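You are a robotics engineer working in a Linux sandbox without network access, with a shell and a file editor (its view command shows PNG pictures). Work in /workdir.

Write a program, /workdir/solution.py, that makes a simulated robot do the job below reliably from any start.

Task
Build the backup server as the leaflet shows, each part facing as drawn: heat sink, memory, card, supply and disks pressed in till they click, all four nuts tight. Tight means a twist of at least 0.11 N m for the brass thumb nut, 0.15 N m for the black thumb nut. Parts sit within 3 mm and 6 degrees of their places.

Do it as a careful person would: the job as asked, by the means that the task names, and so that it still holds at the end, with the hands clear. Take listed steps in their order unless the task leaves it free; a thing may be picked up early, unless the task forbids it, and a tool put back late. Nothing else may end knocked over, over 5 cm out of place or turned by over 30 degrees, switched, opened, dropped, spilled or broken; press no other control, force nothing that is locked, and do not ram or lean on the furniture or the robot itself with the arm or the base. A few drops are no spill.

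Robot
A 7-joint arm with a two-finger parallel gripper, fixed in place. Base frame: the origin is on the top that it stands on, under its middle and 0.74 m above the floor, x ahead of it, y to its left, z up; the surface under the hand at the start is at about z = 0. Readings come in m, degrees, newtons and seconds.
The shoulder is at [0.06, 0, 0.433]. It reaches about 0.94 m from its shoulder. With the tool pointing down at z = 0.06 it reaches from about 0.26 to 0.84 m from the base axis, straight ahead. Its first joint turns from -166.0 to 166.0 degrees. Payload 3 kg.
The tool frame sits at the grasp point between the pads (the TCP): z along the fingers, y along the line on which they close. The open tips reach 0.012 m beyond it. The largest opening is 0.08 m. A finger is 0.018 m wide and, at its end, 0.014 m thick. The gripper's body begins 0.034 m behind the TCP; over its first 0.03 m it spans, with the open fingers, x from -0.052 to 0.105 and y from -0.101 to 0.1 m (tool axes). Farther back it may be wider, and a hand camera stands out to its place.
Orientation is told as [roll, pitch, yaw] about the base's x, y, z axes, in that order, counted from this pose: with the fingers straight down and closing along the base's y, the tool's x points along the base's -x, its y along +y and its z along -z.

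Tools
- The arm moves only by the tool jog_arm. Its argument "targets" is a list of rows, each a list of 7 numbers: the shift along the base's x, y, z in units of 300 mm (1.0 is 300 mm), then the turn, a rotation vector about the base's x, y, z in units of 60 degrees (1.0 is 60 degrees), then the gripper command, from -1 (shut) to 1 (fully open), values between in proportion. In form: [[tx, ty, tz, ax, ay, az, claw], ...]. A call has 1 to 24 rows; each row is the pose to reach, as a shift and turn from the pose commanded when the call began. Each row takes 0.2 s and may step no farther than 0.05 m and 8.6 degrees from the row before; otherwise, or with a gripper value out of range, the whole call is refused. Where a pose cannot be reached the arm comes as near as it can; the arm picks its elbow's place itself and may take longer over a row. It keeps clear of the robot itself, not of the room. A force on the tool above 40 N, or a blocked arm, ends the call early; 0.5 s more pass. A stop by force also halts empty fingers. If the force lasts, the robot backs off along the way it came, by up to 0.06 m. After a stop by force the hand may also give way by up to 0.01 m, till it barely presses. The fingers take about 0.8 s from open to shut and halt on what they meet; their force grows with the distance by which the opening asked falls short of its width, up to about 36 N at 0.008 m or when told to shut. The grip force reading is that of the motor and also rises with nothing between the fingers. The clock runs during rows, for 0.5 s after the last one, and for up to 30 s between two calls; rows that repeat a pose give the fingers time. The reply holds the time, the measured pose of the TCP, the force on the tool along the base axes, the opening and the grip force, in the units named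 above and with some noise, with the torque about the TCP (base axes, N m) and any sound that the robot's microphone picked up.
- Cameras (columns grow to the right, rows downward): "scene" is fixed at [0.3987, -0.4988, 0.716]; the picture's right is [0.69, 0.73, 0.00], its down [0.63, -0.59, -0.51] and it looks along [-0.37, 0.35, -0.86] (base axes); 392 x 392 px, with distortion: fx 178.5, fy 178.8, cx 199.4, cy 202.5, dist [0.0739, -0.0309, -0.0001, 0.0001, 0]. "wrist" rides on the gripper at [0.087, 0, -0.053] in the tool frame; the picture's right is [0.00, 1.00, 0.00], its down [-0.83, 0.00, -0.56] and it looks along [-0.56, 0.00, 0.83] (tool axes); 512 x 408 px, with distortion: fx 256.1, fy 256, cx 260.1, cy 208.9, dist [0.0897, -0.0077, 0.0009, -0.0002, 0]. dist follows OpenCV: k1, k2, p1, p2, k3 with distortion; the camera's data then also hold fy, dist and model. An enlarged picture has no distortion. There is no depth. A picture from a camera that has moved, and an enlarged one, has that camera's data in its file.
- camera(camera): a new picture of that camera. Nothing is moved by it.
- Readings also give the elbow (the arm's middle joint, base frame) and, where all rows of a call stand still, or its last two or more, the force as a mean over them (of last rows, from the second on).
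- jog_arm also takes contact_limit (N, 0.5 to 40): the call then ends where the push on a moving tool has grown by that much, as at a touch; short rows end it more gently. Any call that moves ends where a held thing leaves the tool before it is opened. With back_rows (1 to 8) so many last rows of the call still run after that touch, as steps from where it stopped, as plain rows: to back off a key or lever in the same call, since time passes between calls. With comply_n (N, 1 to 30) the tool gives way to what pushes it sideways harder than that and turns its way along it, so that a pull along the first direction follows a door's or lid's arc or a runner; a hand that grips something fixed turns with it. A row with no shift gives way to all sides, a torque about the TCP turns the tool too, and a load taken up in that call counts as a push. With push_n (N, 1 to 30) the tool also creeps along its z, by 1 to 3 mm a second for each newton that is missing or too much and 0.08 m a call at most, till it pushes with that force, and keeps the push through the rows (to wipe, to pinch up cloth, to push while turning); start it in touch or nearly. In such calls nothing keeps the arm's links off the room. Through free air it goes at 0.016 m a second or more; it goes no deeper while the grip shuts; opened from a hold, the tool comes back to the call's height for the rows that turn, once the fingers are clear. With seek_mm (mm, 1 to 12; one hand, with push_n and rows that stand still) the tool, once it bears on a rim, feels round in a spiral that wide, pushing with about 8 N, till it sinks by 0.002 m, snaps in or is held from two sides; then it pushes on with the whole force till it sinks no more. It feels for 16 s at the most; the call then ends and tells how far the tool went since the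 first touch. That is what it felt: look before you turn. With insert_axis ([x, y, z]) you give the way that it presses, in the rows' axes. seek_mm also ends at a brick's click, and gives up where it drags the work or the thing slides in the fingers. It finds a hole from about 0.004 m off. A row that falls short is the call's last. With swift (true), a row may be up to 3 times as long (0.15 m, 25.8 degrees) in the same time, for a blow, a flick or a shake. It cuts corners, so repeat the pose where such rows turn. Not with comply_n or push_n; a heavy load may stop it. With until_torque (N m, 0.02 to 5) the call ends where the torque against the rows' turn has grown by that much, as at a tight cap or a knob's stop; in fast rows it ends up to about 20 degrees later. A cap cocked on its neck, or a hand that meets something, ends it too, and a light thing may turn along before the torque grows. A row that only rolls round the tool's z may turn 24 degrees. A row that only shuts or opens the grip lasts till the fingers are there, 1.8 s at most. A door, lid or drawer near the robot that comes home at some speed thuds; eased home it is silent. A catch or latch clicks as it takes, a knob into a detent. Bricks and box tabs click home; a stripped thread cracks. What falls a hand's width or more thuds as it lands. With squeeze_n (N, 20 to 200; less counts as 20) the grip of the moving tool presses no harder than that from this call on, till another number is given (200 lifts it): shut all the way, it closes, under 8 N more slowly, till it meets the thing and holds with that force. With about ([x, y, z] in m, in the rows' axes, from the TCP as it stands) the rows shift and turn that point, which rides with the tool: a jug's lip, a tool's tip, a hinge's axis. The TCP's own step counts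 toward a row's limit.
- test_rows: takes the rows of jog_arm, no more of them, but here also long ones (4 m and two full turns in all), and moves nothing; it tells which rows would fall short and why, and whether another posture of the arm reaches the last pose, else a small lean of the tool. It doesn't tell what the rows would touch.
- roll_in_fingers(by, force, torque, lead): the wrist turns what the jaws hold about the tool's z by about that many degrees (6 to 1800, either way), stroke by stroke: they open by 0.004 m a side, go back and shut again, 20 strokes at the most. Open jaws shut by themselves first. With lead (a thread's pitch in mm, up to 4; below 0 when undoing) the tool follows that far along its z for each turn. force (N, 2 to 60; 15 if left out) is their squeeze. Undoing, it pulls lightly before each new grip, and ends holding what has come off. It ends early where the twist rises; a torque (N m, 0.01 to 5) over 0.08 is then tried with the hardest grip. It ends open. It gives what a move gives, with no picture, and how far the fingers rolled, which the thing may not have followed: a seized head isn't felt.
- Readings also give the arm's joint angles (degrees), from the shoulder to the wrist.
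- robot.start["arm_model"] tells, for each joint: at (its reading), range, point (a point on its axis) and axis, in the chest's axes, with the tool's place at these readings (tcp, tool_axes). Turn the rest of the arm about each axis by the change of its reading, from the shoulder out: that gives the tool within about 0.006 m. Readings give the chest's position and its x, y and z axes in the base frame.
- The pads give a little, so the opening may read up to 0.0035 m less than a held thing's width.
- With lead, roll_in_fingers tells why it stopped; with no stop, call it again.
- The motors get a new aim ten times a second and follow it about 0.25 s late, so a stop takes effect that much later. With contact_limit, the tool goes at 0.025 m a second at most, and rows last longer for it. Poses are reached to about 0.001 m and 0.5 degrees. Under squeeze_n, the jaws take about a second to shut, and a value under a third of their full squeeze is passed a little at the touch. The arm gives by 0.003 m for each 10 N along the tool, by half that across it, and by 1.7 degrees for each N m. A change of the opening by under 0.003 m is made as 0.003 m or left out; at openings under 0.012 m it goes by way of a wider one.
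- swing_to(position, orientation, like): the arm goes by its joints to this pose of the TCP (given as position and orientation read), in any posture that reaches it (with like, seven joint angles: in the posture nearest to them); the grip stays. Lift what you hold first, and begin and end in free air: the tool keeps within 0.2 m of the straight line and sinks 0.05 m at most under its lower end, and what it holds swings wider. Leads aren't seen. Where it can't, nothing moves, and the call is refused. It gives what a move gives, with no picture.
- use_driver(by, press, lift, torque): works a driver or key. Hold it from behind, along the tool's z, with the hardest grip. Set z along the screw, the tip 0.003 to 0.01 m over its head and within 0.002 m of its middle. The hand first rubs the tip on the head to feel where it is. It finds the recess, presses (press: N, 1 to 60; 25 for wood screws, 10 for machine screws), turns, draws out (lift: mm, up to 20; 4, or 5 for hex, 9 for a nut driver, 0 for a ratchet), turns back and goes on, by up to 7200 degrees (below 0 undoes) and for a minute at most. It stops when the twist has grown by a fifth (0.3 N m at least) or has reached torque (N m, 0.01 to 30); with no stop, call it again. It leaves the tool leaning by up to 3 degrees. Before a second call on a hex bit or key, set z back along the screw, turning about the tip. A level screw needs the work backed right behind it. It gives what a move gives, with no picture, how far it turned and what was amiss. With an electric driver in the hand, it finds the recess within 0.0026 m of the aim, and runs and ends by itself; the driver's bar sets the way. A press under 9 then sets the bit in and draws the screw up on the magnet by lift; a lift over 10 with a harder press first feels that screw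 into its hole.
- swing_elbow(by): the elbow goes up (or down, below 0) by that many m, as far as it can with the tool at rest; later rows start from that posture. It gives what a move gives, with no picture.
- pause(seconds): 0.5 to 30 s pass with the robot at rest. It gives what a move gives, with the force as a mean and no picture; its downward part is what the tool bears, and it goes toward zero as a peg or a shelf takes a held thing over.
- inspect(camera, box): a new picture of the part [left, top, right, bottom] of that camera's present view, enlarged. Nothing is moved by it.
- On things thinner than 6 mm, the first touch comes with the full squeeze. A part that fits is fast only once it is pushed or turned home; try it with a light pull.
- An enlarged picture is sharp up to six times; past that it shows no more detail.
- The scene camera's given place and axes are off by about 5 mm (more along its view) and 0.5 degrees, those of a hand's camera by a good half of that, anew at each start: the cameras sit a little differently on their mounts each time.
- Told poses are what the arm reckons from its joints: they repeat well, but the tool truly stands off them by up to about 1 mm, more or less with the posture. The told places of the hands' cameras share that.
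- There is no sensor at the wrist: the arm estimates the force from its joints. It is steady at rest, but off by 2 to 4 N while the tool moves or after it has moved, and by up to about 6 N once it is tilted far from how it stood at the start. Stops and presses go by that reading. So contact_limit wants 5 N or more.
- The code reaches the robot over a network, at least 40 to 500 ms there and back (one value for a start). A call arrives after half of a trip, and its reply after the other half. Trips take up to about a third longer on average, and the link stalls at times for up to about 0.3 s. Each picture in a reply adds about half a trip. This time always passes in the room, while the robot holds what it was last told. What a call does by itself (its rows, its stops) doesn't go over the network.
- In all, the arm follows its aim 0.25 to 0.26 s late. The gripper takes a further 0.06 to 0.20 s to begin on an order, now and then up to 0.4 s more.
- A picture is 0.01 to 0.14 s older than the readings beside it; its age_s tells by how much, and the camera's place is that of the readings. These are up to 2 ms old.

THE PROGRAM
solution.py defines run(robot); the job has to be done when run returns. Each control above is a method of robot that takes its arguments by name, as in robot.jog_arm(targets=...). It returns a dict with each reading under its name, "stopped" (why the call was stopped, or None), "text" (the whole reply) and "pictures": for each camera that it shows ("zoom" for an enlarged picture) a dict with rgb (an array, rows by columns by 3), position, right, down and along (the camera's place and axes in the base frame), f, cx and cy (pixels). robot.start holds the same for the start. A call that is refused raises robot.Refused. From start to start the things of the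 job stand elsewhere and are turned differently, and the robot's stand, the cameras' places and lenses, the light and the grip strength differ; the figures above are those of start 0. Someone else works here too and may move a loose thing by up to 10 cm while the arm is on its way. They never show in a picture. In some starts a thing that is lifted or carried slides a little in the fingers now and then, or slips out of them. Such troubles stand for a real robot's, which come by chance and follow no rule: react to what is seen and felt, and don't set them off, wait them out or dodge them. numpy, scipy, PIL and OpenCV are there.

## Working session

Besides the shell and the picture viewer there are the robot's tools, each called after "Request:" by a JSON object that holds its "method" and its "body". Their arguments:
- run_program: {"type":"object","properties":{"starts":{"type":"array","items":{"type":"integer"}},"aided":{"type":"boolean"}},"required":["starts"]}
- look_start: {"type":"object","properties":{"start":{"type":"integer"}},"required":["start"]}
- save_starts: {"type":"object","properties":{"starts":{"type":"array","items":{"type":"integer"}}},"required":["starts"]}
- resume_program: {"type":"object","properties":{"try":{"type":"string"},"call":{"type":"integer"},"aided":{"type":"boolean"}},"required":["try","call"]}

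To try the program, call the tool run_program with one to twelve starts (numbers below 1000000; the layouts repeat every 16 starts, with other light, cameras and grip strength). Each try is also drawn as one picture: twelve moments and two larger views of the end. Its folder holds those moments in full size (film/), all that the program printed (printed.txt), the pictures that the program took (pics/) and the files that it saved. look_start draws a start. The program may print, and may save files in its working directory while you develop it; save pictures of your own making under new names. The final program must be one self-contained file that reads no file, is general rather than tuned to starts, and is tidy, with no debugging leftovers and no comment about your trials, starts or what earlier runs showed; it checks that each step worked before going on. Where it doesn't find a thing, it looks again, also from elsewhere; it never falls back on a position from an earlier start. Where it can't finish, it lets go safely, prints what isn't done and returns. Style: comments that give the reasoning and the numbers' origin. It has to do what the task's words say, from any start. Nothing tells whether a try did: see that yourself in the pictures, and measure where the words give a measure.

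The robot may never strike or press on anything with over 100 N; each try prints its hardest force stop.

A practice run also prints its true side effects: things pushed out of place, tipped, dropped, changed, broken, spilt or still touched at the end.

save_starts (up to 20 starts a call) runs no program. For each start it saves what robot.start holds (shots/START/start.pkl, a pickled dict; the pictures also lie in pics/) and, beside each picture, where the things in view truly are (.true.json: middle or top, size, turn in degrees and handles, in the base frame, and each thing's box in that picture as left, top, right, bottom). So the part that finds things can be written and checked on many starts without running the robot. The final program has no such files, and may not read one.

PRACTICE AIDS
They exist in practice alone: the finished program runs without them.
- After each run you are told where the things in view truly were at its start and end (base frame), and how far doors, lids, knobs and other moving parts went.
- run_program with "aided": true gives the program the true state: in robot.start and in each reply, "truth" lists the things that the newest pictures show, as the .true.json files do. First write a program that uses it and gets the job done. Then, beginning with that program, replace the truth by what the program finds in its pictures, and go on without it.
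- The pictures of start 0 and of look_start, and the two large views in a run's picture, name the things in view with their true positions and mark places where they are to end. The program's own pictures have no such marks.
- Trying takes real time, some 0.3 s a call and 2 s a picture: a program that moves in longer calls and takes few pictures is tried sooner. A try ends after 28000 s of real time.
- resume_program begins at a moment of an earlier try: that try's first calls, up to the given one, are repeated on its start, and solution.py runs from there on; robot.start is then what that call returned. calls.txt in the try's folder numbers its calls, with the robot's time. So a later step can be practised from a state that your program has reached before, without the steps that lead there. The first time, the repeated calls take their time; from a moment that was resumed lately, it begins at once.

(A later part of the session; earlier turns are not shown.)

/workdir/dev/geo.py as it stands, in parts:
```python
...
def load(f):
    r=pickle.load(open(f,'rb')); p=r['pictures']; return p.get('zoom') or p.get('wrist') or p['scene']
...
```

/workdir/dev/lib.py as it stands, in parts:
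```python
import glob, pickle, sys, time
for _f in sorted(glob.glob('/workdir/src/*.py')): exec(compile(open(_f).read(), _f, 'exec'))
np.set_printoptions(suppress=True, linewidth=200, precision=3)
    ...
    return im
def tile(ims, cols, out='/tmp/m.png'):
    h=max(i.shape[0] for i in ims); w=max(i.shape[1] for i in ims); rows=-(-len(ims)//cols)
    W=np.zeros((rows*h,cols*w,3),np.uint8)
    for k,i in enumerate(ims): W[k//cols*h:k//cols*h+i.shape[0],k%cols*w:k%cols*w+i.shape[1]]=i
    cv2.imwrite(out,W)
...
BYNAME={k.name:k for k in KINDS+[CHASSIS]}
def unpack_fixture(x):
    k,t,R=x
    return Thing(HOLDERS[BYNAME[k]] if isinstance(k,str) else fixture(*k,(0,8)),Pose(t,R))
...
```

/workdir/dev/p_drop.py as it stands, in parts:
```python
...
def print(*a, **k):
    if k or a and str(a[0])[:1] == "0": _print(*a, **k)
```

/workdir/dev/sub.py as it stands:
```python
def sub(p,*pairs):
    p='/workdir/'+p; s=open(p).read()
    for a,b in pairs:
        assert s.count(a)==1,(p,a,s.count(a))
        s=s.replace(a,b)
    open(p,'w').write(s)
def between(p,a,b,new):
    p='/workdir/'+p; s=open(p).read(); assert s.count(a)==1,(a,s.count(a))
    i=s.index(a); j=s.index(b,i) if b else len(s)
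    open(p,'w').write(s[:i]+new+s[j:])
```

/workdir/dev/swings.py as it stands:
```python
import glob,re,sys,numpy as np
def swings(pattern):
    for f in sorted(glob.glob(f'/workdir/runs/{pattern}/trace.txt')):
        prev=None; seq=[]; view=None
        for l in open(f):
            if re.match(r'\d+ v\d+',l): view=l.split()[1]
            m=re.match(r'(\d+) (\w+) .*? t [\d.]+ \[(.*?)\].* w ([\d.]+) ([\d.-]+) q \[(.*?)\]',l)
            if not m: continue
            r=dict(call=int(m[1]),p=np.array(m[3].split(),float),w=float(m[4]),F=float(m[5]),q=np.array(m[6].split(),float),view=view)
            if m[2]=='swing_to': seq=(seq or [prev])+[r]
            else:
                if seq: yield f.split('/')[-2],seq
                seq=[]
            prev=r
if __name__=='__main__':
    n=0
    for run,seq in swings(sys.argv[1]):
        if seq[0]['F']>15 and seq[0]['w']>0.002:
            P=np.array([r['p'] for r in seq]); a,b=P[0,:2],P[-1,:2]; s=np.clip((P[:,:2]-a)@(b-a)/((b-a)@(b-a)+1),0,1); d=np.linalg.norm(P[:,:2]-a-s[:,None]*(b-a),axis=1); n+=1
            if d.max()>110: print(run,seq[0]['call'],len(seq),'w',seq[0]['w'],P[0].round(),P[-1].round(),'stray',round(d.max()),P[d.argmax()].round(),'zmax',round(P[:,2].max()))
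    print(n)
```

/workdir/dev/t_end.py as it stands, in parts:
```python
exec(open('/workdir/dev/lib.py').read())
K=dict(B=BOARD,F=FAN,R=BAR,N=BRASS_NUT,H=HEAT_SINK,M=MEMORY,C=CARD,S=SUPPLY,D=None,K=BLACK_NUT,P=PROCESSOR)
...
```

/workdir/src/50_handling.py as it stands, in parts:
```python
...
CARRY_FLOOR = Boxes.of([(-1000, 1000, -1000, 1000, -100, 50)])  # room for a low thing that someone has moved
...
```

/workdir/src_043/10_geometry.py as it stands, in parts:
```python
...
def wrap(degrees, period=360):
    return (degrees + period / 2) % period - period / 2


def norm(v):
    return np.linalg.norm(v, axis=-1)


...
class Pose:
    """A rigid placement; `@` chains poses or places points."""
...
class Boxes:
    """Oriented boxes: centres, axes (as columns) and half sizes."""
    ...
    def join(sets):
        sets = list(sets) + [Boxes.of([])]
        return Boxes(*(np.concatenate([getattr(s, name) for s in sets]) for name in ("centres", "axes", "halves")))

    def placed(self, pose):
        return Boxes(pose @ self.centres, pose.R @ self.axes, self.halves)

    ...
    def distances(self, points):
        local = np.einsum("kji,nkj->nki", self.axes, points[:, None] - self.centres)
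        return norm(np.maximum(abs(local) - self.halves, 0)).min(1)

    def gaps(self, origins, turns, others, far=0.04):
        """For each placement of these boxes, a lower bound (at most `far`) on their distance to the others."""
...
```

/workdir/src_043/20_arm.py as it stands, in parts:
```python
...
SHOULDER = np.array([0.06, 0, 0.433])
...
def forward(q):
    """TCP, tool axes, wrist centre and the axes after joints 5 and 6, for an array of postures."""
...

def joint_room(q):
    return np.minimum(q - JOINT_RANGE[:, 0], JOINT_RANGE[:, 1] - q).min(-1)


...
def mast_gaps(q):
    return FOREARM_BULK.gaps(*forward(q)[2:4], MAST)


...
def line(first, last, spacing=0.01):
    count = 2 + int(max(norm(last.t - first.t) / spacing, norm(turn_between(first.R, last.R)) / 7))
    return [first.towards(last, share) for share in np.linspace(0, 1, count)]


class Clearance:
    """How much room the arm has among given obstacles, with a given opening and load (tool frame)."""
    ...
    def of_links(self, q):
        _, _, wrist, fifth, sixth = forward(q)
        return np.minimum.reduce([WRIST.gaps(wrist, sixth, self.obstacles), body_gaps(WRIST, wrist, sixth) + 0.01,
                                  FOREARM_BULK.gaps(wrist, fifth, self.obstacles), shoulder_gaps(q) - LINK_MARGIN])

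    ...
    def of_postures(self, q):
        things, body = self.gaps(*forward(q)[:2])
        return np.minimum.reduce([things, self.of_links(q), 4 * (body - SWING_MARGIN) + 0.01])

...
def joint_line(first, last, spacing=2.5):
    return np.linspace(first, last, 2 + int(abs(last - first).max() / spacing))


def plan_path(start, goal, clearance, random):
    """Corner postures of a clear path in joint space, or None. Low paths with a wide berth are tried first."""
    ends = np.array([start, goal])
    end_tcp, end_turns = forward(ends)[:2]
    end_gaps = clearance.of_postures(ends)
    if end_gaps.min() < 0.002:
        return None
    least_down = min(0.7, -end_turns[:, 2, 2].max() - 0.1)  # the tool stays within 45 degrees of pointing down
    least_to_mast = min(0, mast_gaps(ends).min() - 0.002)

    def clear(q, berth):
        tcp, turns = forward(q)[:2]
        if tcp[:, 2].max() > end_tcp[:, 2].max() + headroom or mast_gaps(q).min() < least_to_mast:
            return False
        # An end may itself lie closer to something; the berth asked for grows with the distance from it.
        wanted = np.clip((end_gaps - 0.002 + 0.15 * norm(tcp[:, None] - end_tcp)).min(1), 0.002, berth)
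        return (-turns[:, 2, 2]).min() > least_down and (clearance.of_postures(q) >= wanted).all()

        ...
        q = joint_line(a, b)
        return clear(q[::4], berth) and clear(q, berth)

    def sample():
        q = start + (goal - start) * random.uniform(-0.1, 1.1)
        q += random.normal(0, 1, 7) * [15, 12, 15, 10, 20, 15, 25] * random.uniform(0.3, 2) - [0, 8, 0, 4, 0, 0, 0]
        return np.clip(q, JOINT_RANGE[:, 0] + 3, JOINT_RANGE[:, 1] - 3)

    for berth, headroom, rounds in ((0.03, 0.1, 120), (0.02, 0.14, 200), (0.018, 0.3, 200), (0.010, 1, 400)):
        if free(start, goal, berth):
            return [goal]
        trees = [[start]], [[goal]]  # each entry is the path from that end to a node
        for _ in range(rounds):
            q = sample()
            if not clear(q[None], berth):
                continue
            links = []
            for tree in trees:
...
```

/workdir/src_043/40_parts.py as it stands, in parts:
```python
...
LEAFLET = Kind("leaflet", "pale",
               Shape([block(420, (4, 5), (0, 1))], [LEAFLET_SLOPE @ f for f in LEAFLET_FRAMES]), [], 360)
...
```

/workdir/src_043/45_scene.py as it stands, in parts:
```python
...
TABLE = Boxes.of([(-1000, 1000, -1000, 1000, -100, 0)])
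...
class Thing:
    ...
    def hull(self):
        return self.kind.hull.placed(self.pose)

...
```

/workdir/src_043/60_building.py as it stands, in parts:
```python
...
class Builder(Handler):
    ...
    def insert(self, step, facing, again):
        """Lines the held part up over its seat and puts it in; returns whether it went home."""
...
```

```bash
cd /workdir; cat dev/debug.py | head -90
```

```text
import pickle, time, base64, zlib, re
np.set_printoptions(suppress=True, linewidth=220, precision=2)
_log = open("log.txt", "a")
def LOG(*a):
    print(*[("%.2f" % x if isinstance(x, float) else x) for x in a], file=_log, flush=True)
_shots = [0]; _calls = [0]
_shoot = Scene.shoot; _truth = [None]
def _fixtures(scene):
    return [(next((k.name for k in HOLDERS if HOLDERS[k] is t.kind), None) or (2000 * t.kind.hull.halves[0, :2]).tolist(), t.pose.t.tolist(), t.pose.R.tolist()) for t in scene.fixtures]
def _shoot_saved(self, box):
    view = _shoot(self, box); _shots[0] += 1
    state = dict(rgb=cv2.imencode(".png", view.rgb)[1], told=(view.told.t, view.told.R), f=view.f, centre=view.centre, mount=(self.mount.t, self.mount.R), white=self.white,
                 tool=(self.arm.pose.t, self.arm.pose.R), width=self.arm.width, things=[(t.kind.name, t.pose.t, t.pose.R) for t in self.things], fixtures=_fixtures(self), truth=_truth[0])
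    view.name = "v%03d" % _shots[0]
    pickle.dump(state, open(view.name + ".pkl", "wb"))
    return view
Scene.shoot = _shoot_saved
_trace = open("trace.txt", "a")
class Counted:
    def __init__(self, robot):
        self._robot = robot; self.start = robot.start; self.Refused = robot.Refused
    def __getattr__(self, name):
        def call(**k):
            _calls[0] += 1
            short = {a: b for a, b in k.items() if a not in ("targets", "position", "orientation", "like", "camera")}
            try:
                r = getattr(self._robot, name)(**k)
            except self._robot.Refused as e:
                _calls[0] -= 1; print("--", name, {a: np.round(b, 3).tolist() for a, b in k.items() if a != "targets"}, "REFUSED", e, file=_trace, flush=True); raise
            text = [l for l in r["text"].split("\n") if l and not re.match(r"(time_s|position|orientation|ft_force|wrist_torque|width|grasp_force|joint angles|elbow|chest)", l)]
            if name == "inspect": _truth[0] = r.get("truth"); print(_calls[0], "v%03d" % (_shots[0] + 1), file=_trace, flush=True)
            elif "position" in r: print(_calls[0], name, len(k.get("targets", [])), short, "t", r["time_s"], np.array(r["position"]) * 1000, r["orientation"], "F", r["ft_force"], "T", r["wrist_torque"], "w", r["width"], r["grasp_force"], ("q %s" % np.round(r["joint angles"]).astype(int)), "|", " / ".join(text).replace("joints allow a turn about the tool's z of", "roll"), file=_trace, flush=True)
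            else: print(_calls[0], name, " / ".join(text)[:300], file=_trace, flush=True)
            return r
        return call
_KIND = {k.name: k for k in KINDS + [CHASSIS, LEAFLET]}
def checkpoint(scene, name, builder=None):
    P = lambda p: (p.t.tolist(), p.R.tolist())
    arm = scene.arm
    state = dict(calls=_calls[0], shots=_shots[0], mount=P(scene.mount), white=list(map(float, scene.white)), camera=P(scene.camera), aim=P(arm.aim), opening=arm.opening,
                 lens={k: (np.array(v).tolist() if k != "rgb" else v.shape) for k, v in scene.lens.items() if k in ("rgb", "f", "cx", "cy", "dist")},
                 things=[(t.kind.name, P(t.pose), t.fitted) for t in scene.things], leaflet=P(scene.leaflet.pose), fixtures=_fixtures(scene),
                 bench=builder and builder.bench and P(builder.bench), steps=builder and [scene.things.index(s.thing) for s in builder.steps if s.thing])
    open("cp_%s.txt" % name, "w").write(repr(state)); LOG("== checkpoint", name, _calls[0], "cpu", time.process_time(), "t", arm.reply["time_s"], "MB", __import__("resource").getrusage(0).ru_maxrss // 1024)
def restore(robot, state):
    _calls[0], _shots[0] = state["calls"], state["shots"]
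    if "position" not in robot.start: robot.start = robot.pause(seconds=0.5)
    arm = Arm(robot); arm.opening = state["opening"]; arm.aim = Pose(*state["aim"])
    scene = Scene.__new__(Scene); scene.arm = arm; scene.lens = dict(state["lens"]); scene.lens["rgb"] = np.zeros(state["lens"]["rgb"], np.uint8)
    scene.camera, scene.mount, scene.white = Pose(*state["camera"]), Pose(*state["mount"]), np.array(state["white"])
    scene.things, scene.sketches, scene.lost, scene.seats = [], {}, [], []
    scene.fixtures = [Thing(HOLDERS[_KIND[k]] if isinstance(k, str) else fixture(*k, (0, 8)), Pose(t, R)) for k, t, R in state.get('fixtures', [])]
    for name, pose, fitted in state["things"]:
        scene.things.append(Thing(_KIND[name], Pose(*pose))); scene.things[-1].fitted = fitted
    scene.chassis = scene.things[0]; scene.leaflet = Thing(LEAFLET, Pose(*state["leaflet"]))
    return scene
```

View /workdir/runs/043_start89/film.png

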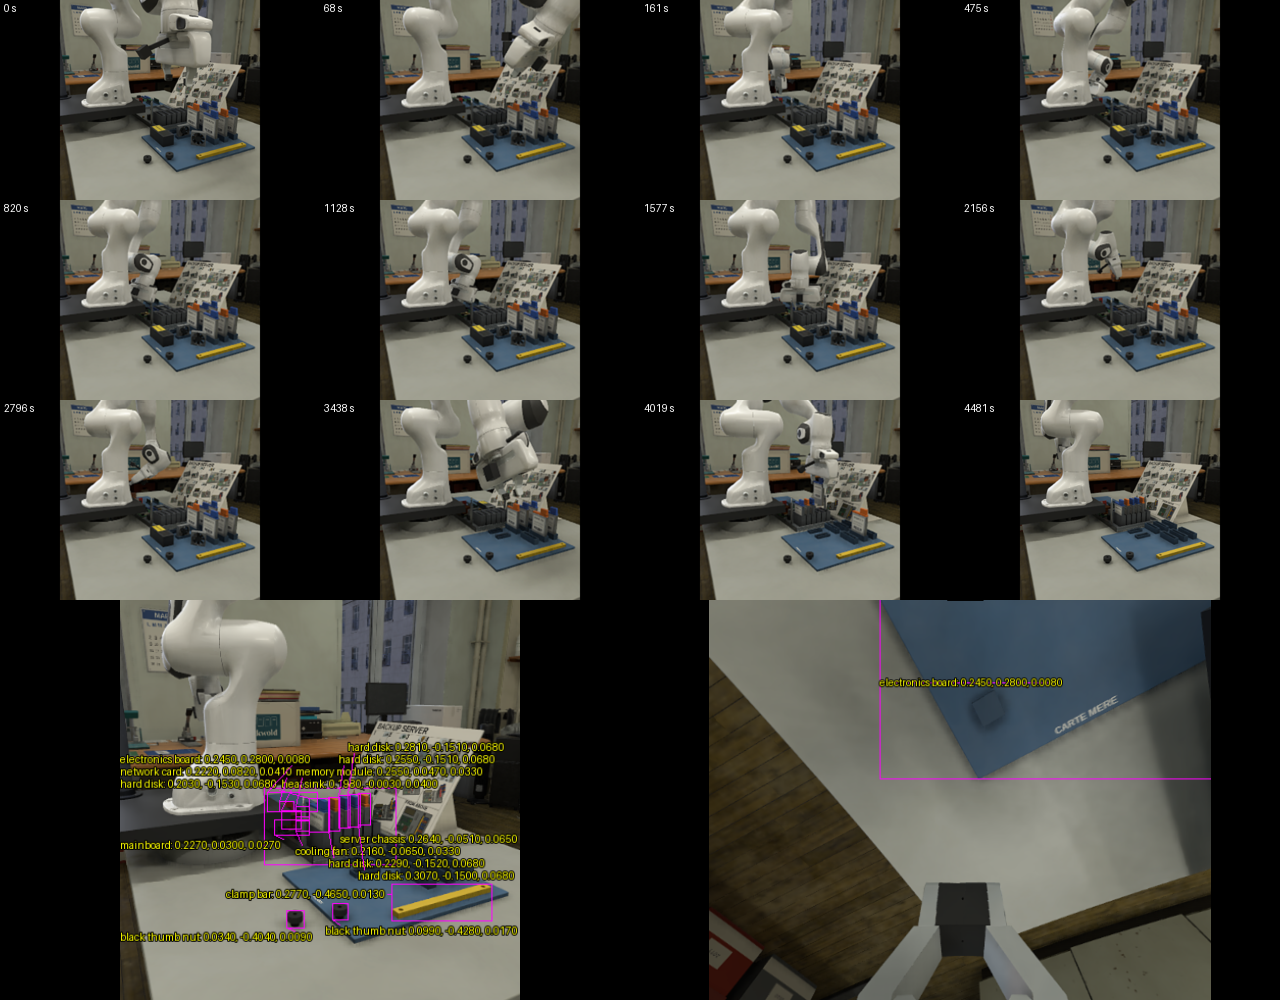

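```bash
cd /workdir && nproc && free -g && cat > dev/mk_cases.py <<'EOF'
exec(open('/workdir/dev/lib.py').read())
sys.path.insert(0,'/workdir/dev')
from swings import swings
import os
cases=[]
for run,seq in swings('04[02]_*'):
    if not(seq[0]['F']>15 and seq[0]['w']>0.002): continue
    f=f"/workdir/runs/{run}/{seq[0]['view']}.pkl"
    if not os.path.exists(f): continue
    r=pickle.load(open(f,'rb')); st=eval(open(f'/workdir/runs/{run}/cp_s.txt').read())
    cases.append(dict(run=run,call=seq[0]['call'],q=np.array([s['q'] for s in seq]),w=seq[0]['w'],tool=r['tool'],things=r['things'],fixtures=r['fixtures'],leaflet=st['leaflet']))
pickle.dump(cases,open('/workdir/dev/swing_cases.pkl','wb')); print(len(cases))
EOF
python3 dev/mk_cases.py
cat > dev/t_swing_plot.py <<'EOF'
exec(open('/workdir/dev/lib.py').read())
cases=pickle.load(open('/workdir/dev/swing_cases.pkl','rb'))
im=np.full((900,1000,3),255,np.uint8)
px=lambda p:(int(500-p[1]*700),int(620-p[0]*700))
for v in np.arange(-0.7,0.9,0.1):
    cv2.line(im,px((v,-.7)),px((v,.7)),(225,225,225)); cv2.line(im,px((-.4,v)),px((.9,v)),(225,225,225))
    cv2.putText(im,'%.1f'%v,px((v,.7)),0,.4,(0,0,0)); cv2.putText(im,'%.1f'%v,px((-.38,v)),0,.4,(0,0,0))
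for c in cases:
    P=forward(c['q'])[0]
    cv2.polylines(im,[np.array([px(p) for p in P])],False,(200,120,0),1,cv2.LINE_AA)
for c in cases:
    P=forward(c['q'])[0]
    cv2.circle(im,px(P[0]),3,(0,160,0),-1); cv2.circle(im,px(P[-1]),3,(0,0,220),-1)
cv2.imwrite('/tmp/m.png',im)
EOF
python3 dev/t_swing_plot.py
```

```text
2
               total        used        free      shared  buff/cache   available
Mem:               3           0           3           0           0           3
Swap:              0           0           0
205
```

View /tmp/m.png

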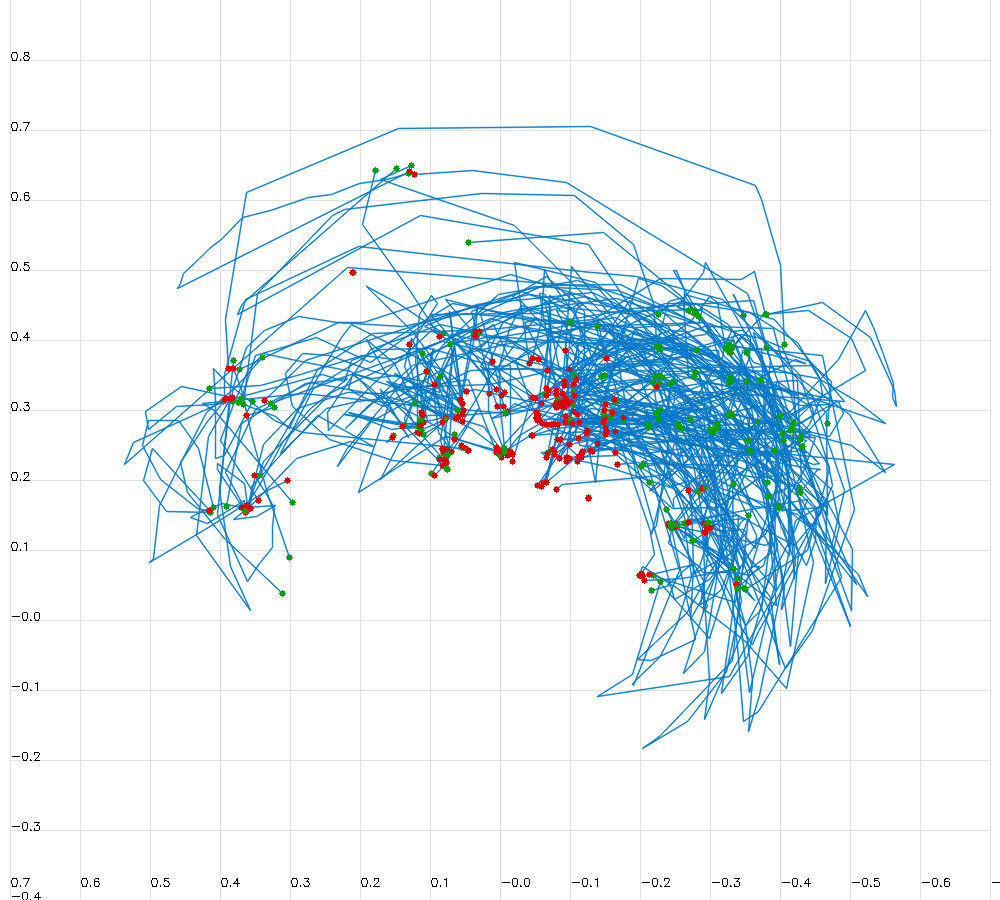

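```bash
cd /workdir && export OPENBLAS_NUM_THREADS=1 && cat > dev/t_swing.py <<'EOF'
import sys,glob
SRC=sys.argv[1]
exec(open('/workdir/dev/lib.py').read().replace('/workdir/src/',f'/workdir/{SRC}/'))
cases=pickle.load(open('/workdir/dev/swing_cases.pkl','rb'))
out=[]
for n,c in enumerate(cases):
    tool=Pose(*c['tool']); things=[Thing(BYNAME[k],Pose(t,R)) for k,t,R in c['things']]
    held=min(things[1:],key=lambda t:t.hull.distances((tool@(0.006*Z))[None])[0])
    d=held.hull.distances((tool@(0.006*Z))[None])[0]
    if d>0.02: tool=tool@Pose(0.05*Z); held=min(things[1:],key=lambda t:t.hull.distances((tool@(0.006*Z))[None])[0]); d=held.hull.distances((tool@(0.006*Z))[None])[0]
    obstacles=Boxes.join([TABLE,CARRY_FLOOR,Thing(LEAFLET,Pose(*c['leaflet'])).hull]+[t.hull for t in things+[unpack_fixture(x) for x in c['fixtures']] if t is not held])
    cl=Clearance(obstacles,c['w'],held.hull.placed(tool.inv) if d<0.02 else None)
    t0=time.process_time(); corners=plan_path(c['q'][0],c['q'][-1],cl,np.random.default_rng(n)); dt=time.process_time()-t0
    if corners is None: out.append(dict(ok=False,dt=dt,end=cl.of_postures(c['q'][[0,-1]]).min())); continue
    path=[c['q'][0]]+corners; q=np.concatenate([joint_line(a,b) for a,b in zip(path,path[1:])]); P=forward(q)[0]
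    out.append(dict(ok=True,dt=dt,P=P,q=q,n=len(corners),gap=np.percentile(cl.of_postures(q),5),deg=sum(abs(a-b).max() for a,b in zip(path,path[1:]))))
pickle.dump(out,open(f'/tmp/swing_{sys.argv[2]}.pkl','wb'))
ok=[o for o in out if o['ok']]
pc=lambda v:np.percentile(v,[0,10,50,90,100]).round(3)
print('ok',len(ok),'of',len(out),'bad ends',sum(1 for o in out if not o['ok'] and o['end']<0.002))
print('time',pc([o['dt'] for o in out]),'corners',pc([o['n'] for o in ok]),'deg',pc([o['deg'] for o in ok]))
print('len',pc([norm(np.diff(o['P'],axis=0)).sum() for o in ok]),'zmax',pc([o['P'][:,2].max() for o in ok]),'gap',pc([o['gap'] for o in ok]))
print('xmin',pc([o['P'][:,0].min() for o in ok]),'|y|max',pc([abs(o['P'][:,1]).max() for o in ok]))
im=np.full((900,1000,3),255,np.uint8)
px=lambda p:(int(500-p[1]*700),int(620-p[0]*700))
for v in np.arange(-0.7,0.9,0.1):
    cv2.line(im,px((v,-.7)),px((v,.7)),(225,225,225)); cv2.line(im,px((-.4,v)),px((.9,v)),(225,225,225))
    cv2.putText(im,'%.1f'%v,px((v,.7)),0,.4,(0,0,0)); cv2.putText(im,'%.1f'%v,px((-.38,v)),0,.4,(0,0,0))
for o in ok: cv2.polylines(im,[np.array([px(p) for p in o['P']])],False,(200,120,0),1,cv2.LINE_AA)
for o in ok: cv2.circle(im,px(o['P'][0]),3,(0,160,0),-1); cv2.circle(im,px(o['P'][-1]),3,(0,0,220),-1)
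cv2.imwrite(f'/tmp/swing_{sys.argv[2]}.png',im)
EOF
cat > /tmp/e.py <<'EOF'
exec(open('/workdir/dev/sub.py').read())
sub('src/20_arm.py',
('''def joint_room(q):
    return np.minimum(q''','''def bearing_of(points):
    """Direction (degrees) of points as seen from the shoulder."""
    return np.degrees(np.arctan2(points[..., 1] - SHOULDER[1], points[..., 0] - SHOULDER[0]))


def joint_room(q):
    return np.minimum(q'''),
('''    """Corner postures of a clear path in joint space, or None. Low paths with a wide berth are tried first."""
    ends = np.array([start, goal])
    end_tcp, end_turns = forward(ends)[:2]
    end_gaps = clearance.of_postures(ends)
''','''    """Corner postures of a clear path in joint space, or None. First tried are low paths with a wide berth that
    swing little beyond their ends, so that a load stays over the table."""
    ends = np.array([start, goal])
    end_tcp, end_turns = forward(ends)[:2]
    end_gaps, end_bearings = clearance.of_postures(ends), bearing_of(end_tcp)
'''),
('''        if tcp[:, 2].max() > end_tcp[:, 2].max() + headroom or mast_gaps(q).min() < least_to_mast:
            return False
''','''        if (abs(bearing_of(tcp) - end_bearings.mean()).max() > np.ptp(end_bearings) / 2 + overshoot
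                or tcp[:, 2].max() > end_tcp[:, 2].max() + headroom or mast_gaps(q).min() < least_to_mast):
            return False
'''),
('''        q = start + (goal - start) * random.uniform(-0.1, 1.1)
        q += random.normal(0, 1, 7) * [15, 12, 15, 10, 20, 15, 25] * random.uniform(0.3, 2) - [0, 8, 0, 4, 0, 0, 0]
''','''        share = random.uniform(-0.1, 1.1)
        q = start + (goal - start) * share
        q += random.normal(0, 1, 7) * [0, 12, 15, 10, 20, 15, 25] * random.uniform(0.3, 2) - [0, 8, 0, 4, 0, 0, 0]
        q[0] += wrap(random.normal(np.interp(share, (0, 1), end_bearings), overshoot / 3) - bearing_of(forward(q)[0]))
'''),
('''    for berth, headroom, rounds in ((0.03, 0.1, 120), (0.02, 0.14, 200), (0.018, 0.3, 200), (0.010, 1, 400)):
''','''    for berth, headroom, overshoot, rounds in ((0.03, 0.1, 10, 200), (0.02, 0.14, 15, 300), (0.018, 0.3, 25, 300),
                                               (0.010, 1, 90, 400)):
'''))
EOF
python3 /tmp/e.py && (python3 dev/t_swing.py src_043 old > /tmp/o.txt 2>&1 & python3 dev/t_swing.py src new > /tmp/n.txt 2>&1; wait); cat /tmp/o.txt /tmp/n.txt
```

```text
ok 150 of 205 bad ends 55
time [0.002 0.003 0.059 0.689 2.904] corners [1. 1. 3. 4. 5.] deg [  0.     37.7   159.703 254.295 355.075]
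len [0.    0.019 0.552 1.181 2.189] zmax [0.097 0.121 0.208 0.281 0.363] gap [0.007 0.023 0.032 0.038 0.04 ]
xmin [-0.311 -0.02   0.187  0.309  0.637] |y|max [0.035 0.09  0.362 0.499 0.67 ]
ok 150 of 205 bad ends 55
time [0.002 0.003 0.063 1.277 5.87 ] corners [1. 1. 2. 4. 6.] deg [  0.     37.7   164.053 255.724 373.   ]
len [0.    0.019 0.495 0.898 1.885] zmax [0.097 0.131 0.205 0.277 0.42 ] gap [0.007 0.023 0.031 0.037 0.04 ]
xmin [0.019 0.104 0.229 0.314 0.637] |y|max [0.035 0.084 0.346 0.477 0.554]
```

```bash
cd /workdir && export OPENBLAS_NUM_THREADS=1 && python3 - <<'EOF'
s=open('dev/t_swing.py').read()
s=s.replace("    t0=time.process_time(); corners","""    for e in (0,-1):
        tries=c['q'][e]+np.r_[np.zeros((1,7)),np.random.default_rng(1).uniform(-0.6,0.6,(60,7))]; g=cl.of_postures(tries); c['q'][e]=tries[np.argmax(np.minimum(g,0.02))]
    t0=time.process_time(); corners""")
open('dev/t_swing.py','w').write(s)
EOF
(python3 dev/t_swing.py src_043 old > /tmp/o.txt 2>&1 & python3 dev/t_swing.py src new > /tmp/n.txt 2>&1; wait); cat /tmp/o.txt /tmp/n.txt; python3 -c "
import cv2,numpy as np
cv2.imwrite('/tmp/m.png',cv2.resize(np.hstack([cv2.imread('/tmp/swing_old.png'),cv2.imread('/tmp/swing_new.png')]),None,fx=.7,fy=.7,interpolation=cv2.INTER_AREA))"
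```

```text
ok 153 of 205 bad ends 52
time [0.002 0.003 0.062 0.654 2.779] corners [1. 1. 3. 4. 5.] deg [  0.     38.8   158.387 258.477 355.075]
len [0.    0.021 0.547 1.207 2.118] zmax [0.097 0.117 0.207 0.281 0.363] gap [0.009 0.024 0.032 0.038 0.04 ]
xmin [-0.312 -0.019  0.189  0.31   0.637] |y|max [0.035 0.089 0.363 0.499 0.67 ]
ok 153 of 205 bad ends 52
time [0.002 0.002 0.052 0.942 5.515] corners [1. 1. 2. 4. 6.] deg [  0.     38.8   159.304 256.152 373.   ]
len [0.    0.021 0.468 0.893 1.903] zmax [0.097 0.131 0.205 0.278 0.42 ] gap [0.008 0.023 0.031 0.037 0.04 ]
xmin [0.027 0.103 0.231 0.314 0.637] |y|max [0.035 0.084 0.345 0.477 0.554]
```

View /tmp/m.png

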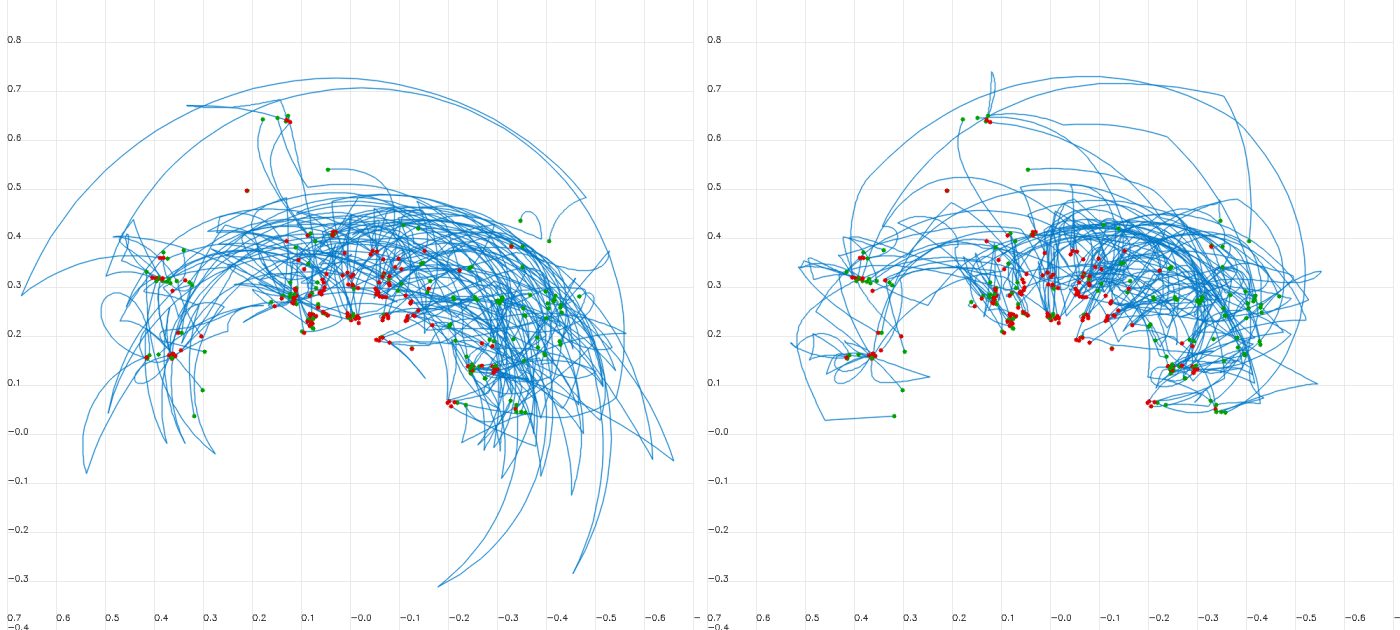

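```bash
cd /workdir && export OPENBLAS_NUM_THREADS=1 && python3 - <<'EOF'
s=open('dev/mk_cases.py').read()
s=s.replace("    if not(seq[0]['F']>15 and seq[0]['w']>0.002): continue\n","    loaded=seq[0]['F']>15 and seq[0]['w']>0.002\n").replace("dict(run=run,","dict(run=run,loaded=loaded,vw=r['width'],")
open('dev/mk_cases.py','w').write(s)
s=open('dev/t_swing.py').read()
a=s.index("    held=min("); b=s.index("    obstacles=")
s=s[:a]+"""    if c['loaded']!=(sys.argv[3]=='1') or len(things)<2: continue
    if c['vw']>c['w']+0.003: tool=tool@Pose(0.05*Z)
    held=min(things[1:],key=lambda t:t.hull.distances((tool@(0.006*Z))[None])[0]); d=held.hull.distances((tool@(0.006*Z))[None])[0]
    if not c['loaded']: held=None; d=1
"""+s[b:]
s=s.replace("    t0=time.process_time(); corners","""    if cl.of_postures(c['q'][[0,-1]]).min()<0.002 and len(sys.argv)>4:
        q=c['q'][[0,-1]]; print(c['run'],c['call'],held and held.kind.name,round(d,3),c['vw'],c['w'],*cl.gaps(*forward(q)[:2]),cl.of_links(q))
    t0=time.process_time(); corners""")
open('dev/t_swing.py','w').write(s)
EOF
python3 dev/mk_cases.py
(python3 dev/t_swing.py src_043 old 1 > /tmp/o.txt 2>&1 & python3 dev/t_swing.py src new 1 v > /tmp/n.txt 2>&1; wait); cat /tmp/o.txt; head -12 /tmp/n.txt; tail -4 /tmp/n.txt
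```

```text
467
ok 205 of 205 bad ends 0
time [0.005 0.013 0.165 0.746 2.871] corners [1. 1. 3. 4. 5.] deg [  0.     50.516 171.092 258.16  365.627]
len [0.    0.081 0.604 1.082 1.985] zmax [0.097 0.138 0.224 0.285 0.384] gap [0.01  0.024 0.032 0.038 0.04 ]
xmin [-0.206  0.026  0.206  0.309  0.63 ] |y|max [0.035 0.111 0.366 0.475 0.586]
ok 205 of 205 bad ends 0
time [0.006 0.014 0.203 1.381 4.584] corners [1. 1. 3. 4. 6.] deg [  0.     48.685 173.678 262.031 448.049]
len [0.    0.099 0.511 0.855 1.853] zmax [0.097 0.132 0.227 0.301 0.456] gap [0.01  0.024 0.032 0.037 0.04 ]
xmin [0.008 0.118 0.245 0.317 0.637] |y|max [0.035 0.11  0.318 0.457 0.63 ]
ok 205 of 205 bad ends 0
time [0.006 0.014 0.203 1.381 4.584] corners [1. 1. 3. 4. 6.] deg [  0.     48.685 173.678 262.031 448.049]
len [0.    0.099 0.511 0.855 1.853] zmax [0.097 0.132 0.227 0.301 0.456] gap [0.01  0.024 0.032 0.037 0.04 ]
xmin [0.008 0.118 0.245 0.317 0.637] |y|max [0.035 0.11  0.318 0.457 0.63 ]
```

```bash
cd /workdir && export OPENBLAS_NUM_THREADS=1 && rm -rf src_a src_b && cp -r src src_a && cp -r src src_b && cat > /tmp/e.py <<'EOF'
exec(open('/workdir/dev/sub.py').read())
for d,t in (('src_a','''((0.03, 0.1, 15, 200), (0.02, 0.14, 25, 300), (0.018, 0.3, 35, 300),'''),('src_b','''((0.03, 0.08, 12, 300), (0.02, 0.12, 20, 400), (0.018, 0.3, 35, 300),''')):
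    sub(d+'/20_arm.py',('''((0.03, 0.1, 10, 200), (0.02, 0.14, 15, 300), (0.018, 0.3, 25, 300),''',t))
EOF
python3 /tmp/e.py; (python3 dev/t_swing.py src_a a 1 > /tmp/o.txt 2>&1 & python3 dev/t_swing.py src_b b 1 > /tmp/n.txt 2>&1; wait); cat /tmp/o.txt /tmp/n.txt
(python3 dev/t_swing.py src_043 old0 0 > /tmp/o.txt 2>&1 & python3 dev/t_swing.py src_b b0 0 > /tmp/n.txt 2>&1; wait); cat /tmp/o.txt /tmp/n.txt
```

```text
ok 205 of 205 bad ends 0
time [0.006 0.015 0.259 1.33  4.02 ] corners [1. 1. 3. 4. 5.] deg [  0.     48.685 173.678 250.902 447.025]
len [0.    0.099 0.513 0.865 1.787] zmax [0.097 0.132 0.23  0.296 0.456] gap [0.01  0.024 0.032 0.037 0.04 ]
xmin [-0.014  0.116  0.243  0.318  0.637] |y|max [0.035 0.11  0.335 0.454 0.639]
ok 205 of 205 bad ends 0
time [0.007 0.015 0.223 1.558 6.653] corners [1. 1. 3. 5. 7.] deg [  0.     48.685 171.979 274.485 399.851]
len [0.    0.099 0.454 0.847 1.628] zmax [0.097 0.132 0.218 0.289 0.414] gap [0.01  0.024 0.031 0.036 0.04 ]
xmin [0.012 0.115 0.242 0.318 0.637] |y|max [0.035 0.11  0.33  0.464 0.617]
ok 237 of 238 bad ends 1
time [0.002 0.015 0.07  0.286 1.235] corners [1. 1. 2. 3. 5.] deg [  1.     62.693 154.74  281.164 498.073]
len [0.002 0.113 0.451 0.919 1.904] zmax [0.095 0.165 0.232 0.283 0.393] gap [0.005 0.028 0.034 0.04  0.04 ]
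xmin [-0.192  0.031  0.227  0.345  0.634] |y|max [0.011 0.175 0.35  0.459 0.67 ]
ok 237 of 238 bad ends 1
time [0.002 0.014 0.083 0.545 3.359] corners [1. 1. 2. 3. 6.] deg [  1.     54.806 161.871 266.962 391.523]
len [0.002 0.113 0.384 0.712 0.967] zmax [0.095 0.151 0.219 0.276 0.372] gap [0.005 0.027 0.033 0.04  0.04 ]
xmin [-0.04   0.091  0.236  0.347  0.634] |y|max [0.011 0.138 0.328 0.453 0.574]
```

```bash
cd /workdir && head -5 runs/043_start81/calls.txt | cut -c1-300; for s in 80 81 82 83 84 85 86 87 88 90 91; do echo "== $s $(wc -l < runs/043_start$s/calls.txt)"; cat runs/043_start$s/printed.txt | cut -c1-200; done; ls runs/043_start81
```

```text
1 2.7 s jog_arm
2 2.9 s test_rows
3 4.2 s jog_arm
4 4.3 s test_rows
5 7.0 s jog_arm
== 80 1264
The server is built.
== 81 2458
brass thumb nut: the part slipped out of the fingers
brass thumb nut: the brass thumb nut is no longer where it was
brass thumb nut: the part slipped out of the fingers
memory module: the memory module had to be taken out of a tight spot
memory module: the memory module had to be moved to get a grip on it
orange disk: the part slipped out of the fingers
The server is built.
== 82 1748
orange disk: the part slipped out of the fingers
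blue disk: the blue disk slipped out
blue disk: the arm stopped on its way: out of reach
blue disk: the blue disk has slid in the fingers
The server is built.
== 83 1985
memory module: the memory module is not seen in the fingers
memory module: the memory module had to be taken out of a tight spot
memory module: the memory module had to be moved to get a grip on it
fan: found no clear way to [ 0.253 -0.059  0.091]
The server is built.
== 84 1393
blue disk: the part slipped out of the fingers
The server is built.
== 85 1370
brass thumb nut: the brass thumb nut is no longer where it was
The server is built.
== 86 1314
The server is built.
== 87 1507
fan: the arm stopped on its way: stopped in row 10: the arm was blocked (arm near the robot's body); the commanded pose is now the measured one
The server is built.
== 88 1407
The server is built.
== 90 1487
mainboard: the part slipped out of the fingers
card: the part slipped out of the fingers
The server is built.
== 91 3061
brass thumb nut: the fingers met something beside the brass thumb nut
processor: the part slipped out of the fingers
memory module: the memory module had to be taken out of a tight spot
memory module: the memory module had to be moved to get a grip on it
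memory module: the arm stopped on its way: stopped in row 6: the arm was blocked; the commanded pose is now the measured one
memory module: the memory module is not seen in the fingers
memory module: the memory module is not seen in the fingers
memory module: the memory module is not seen in the fingers
blue disk: the part slipped out of the fingers
blue disk: the part slipped out of the fingers
clamp bar: the clamp bar had to be taken out of a tight spot
black thumb nut: the fingers did not close on the black thumb nut
black thumb nut: the fingers did not close on the black thumb nut
black thumb nut: the black thumb nut had to be taken out of a tight spot
The server is built.
calls.txt
film
film.png
pics
printed.txt
solution.py
```

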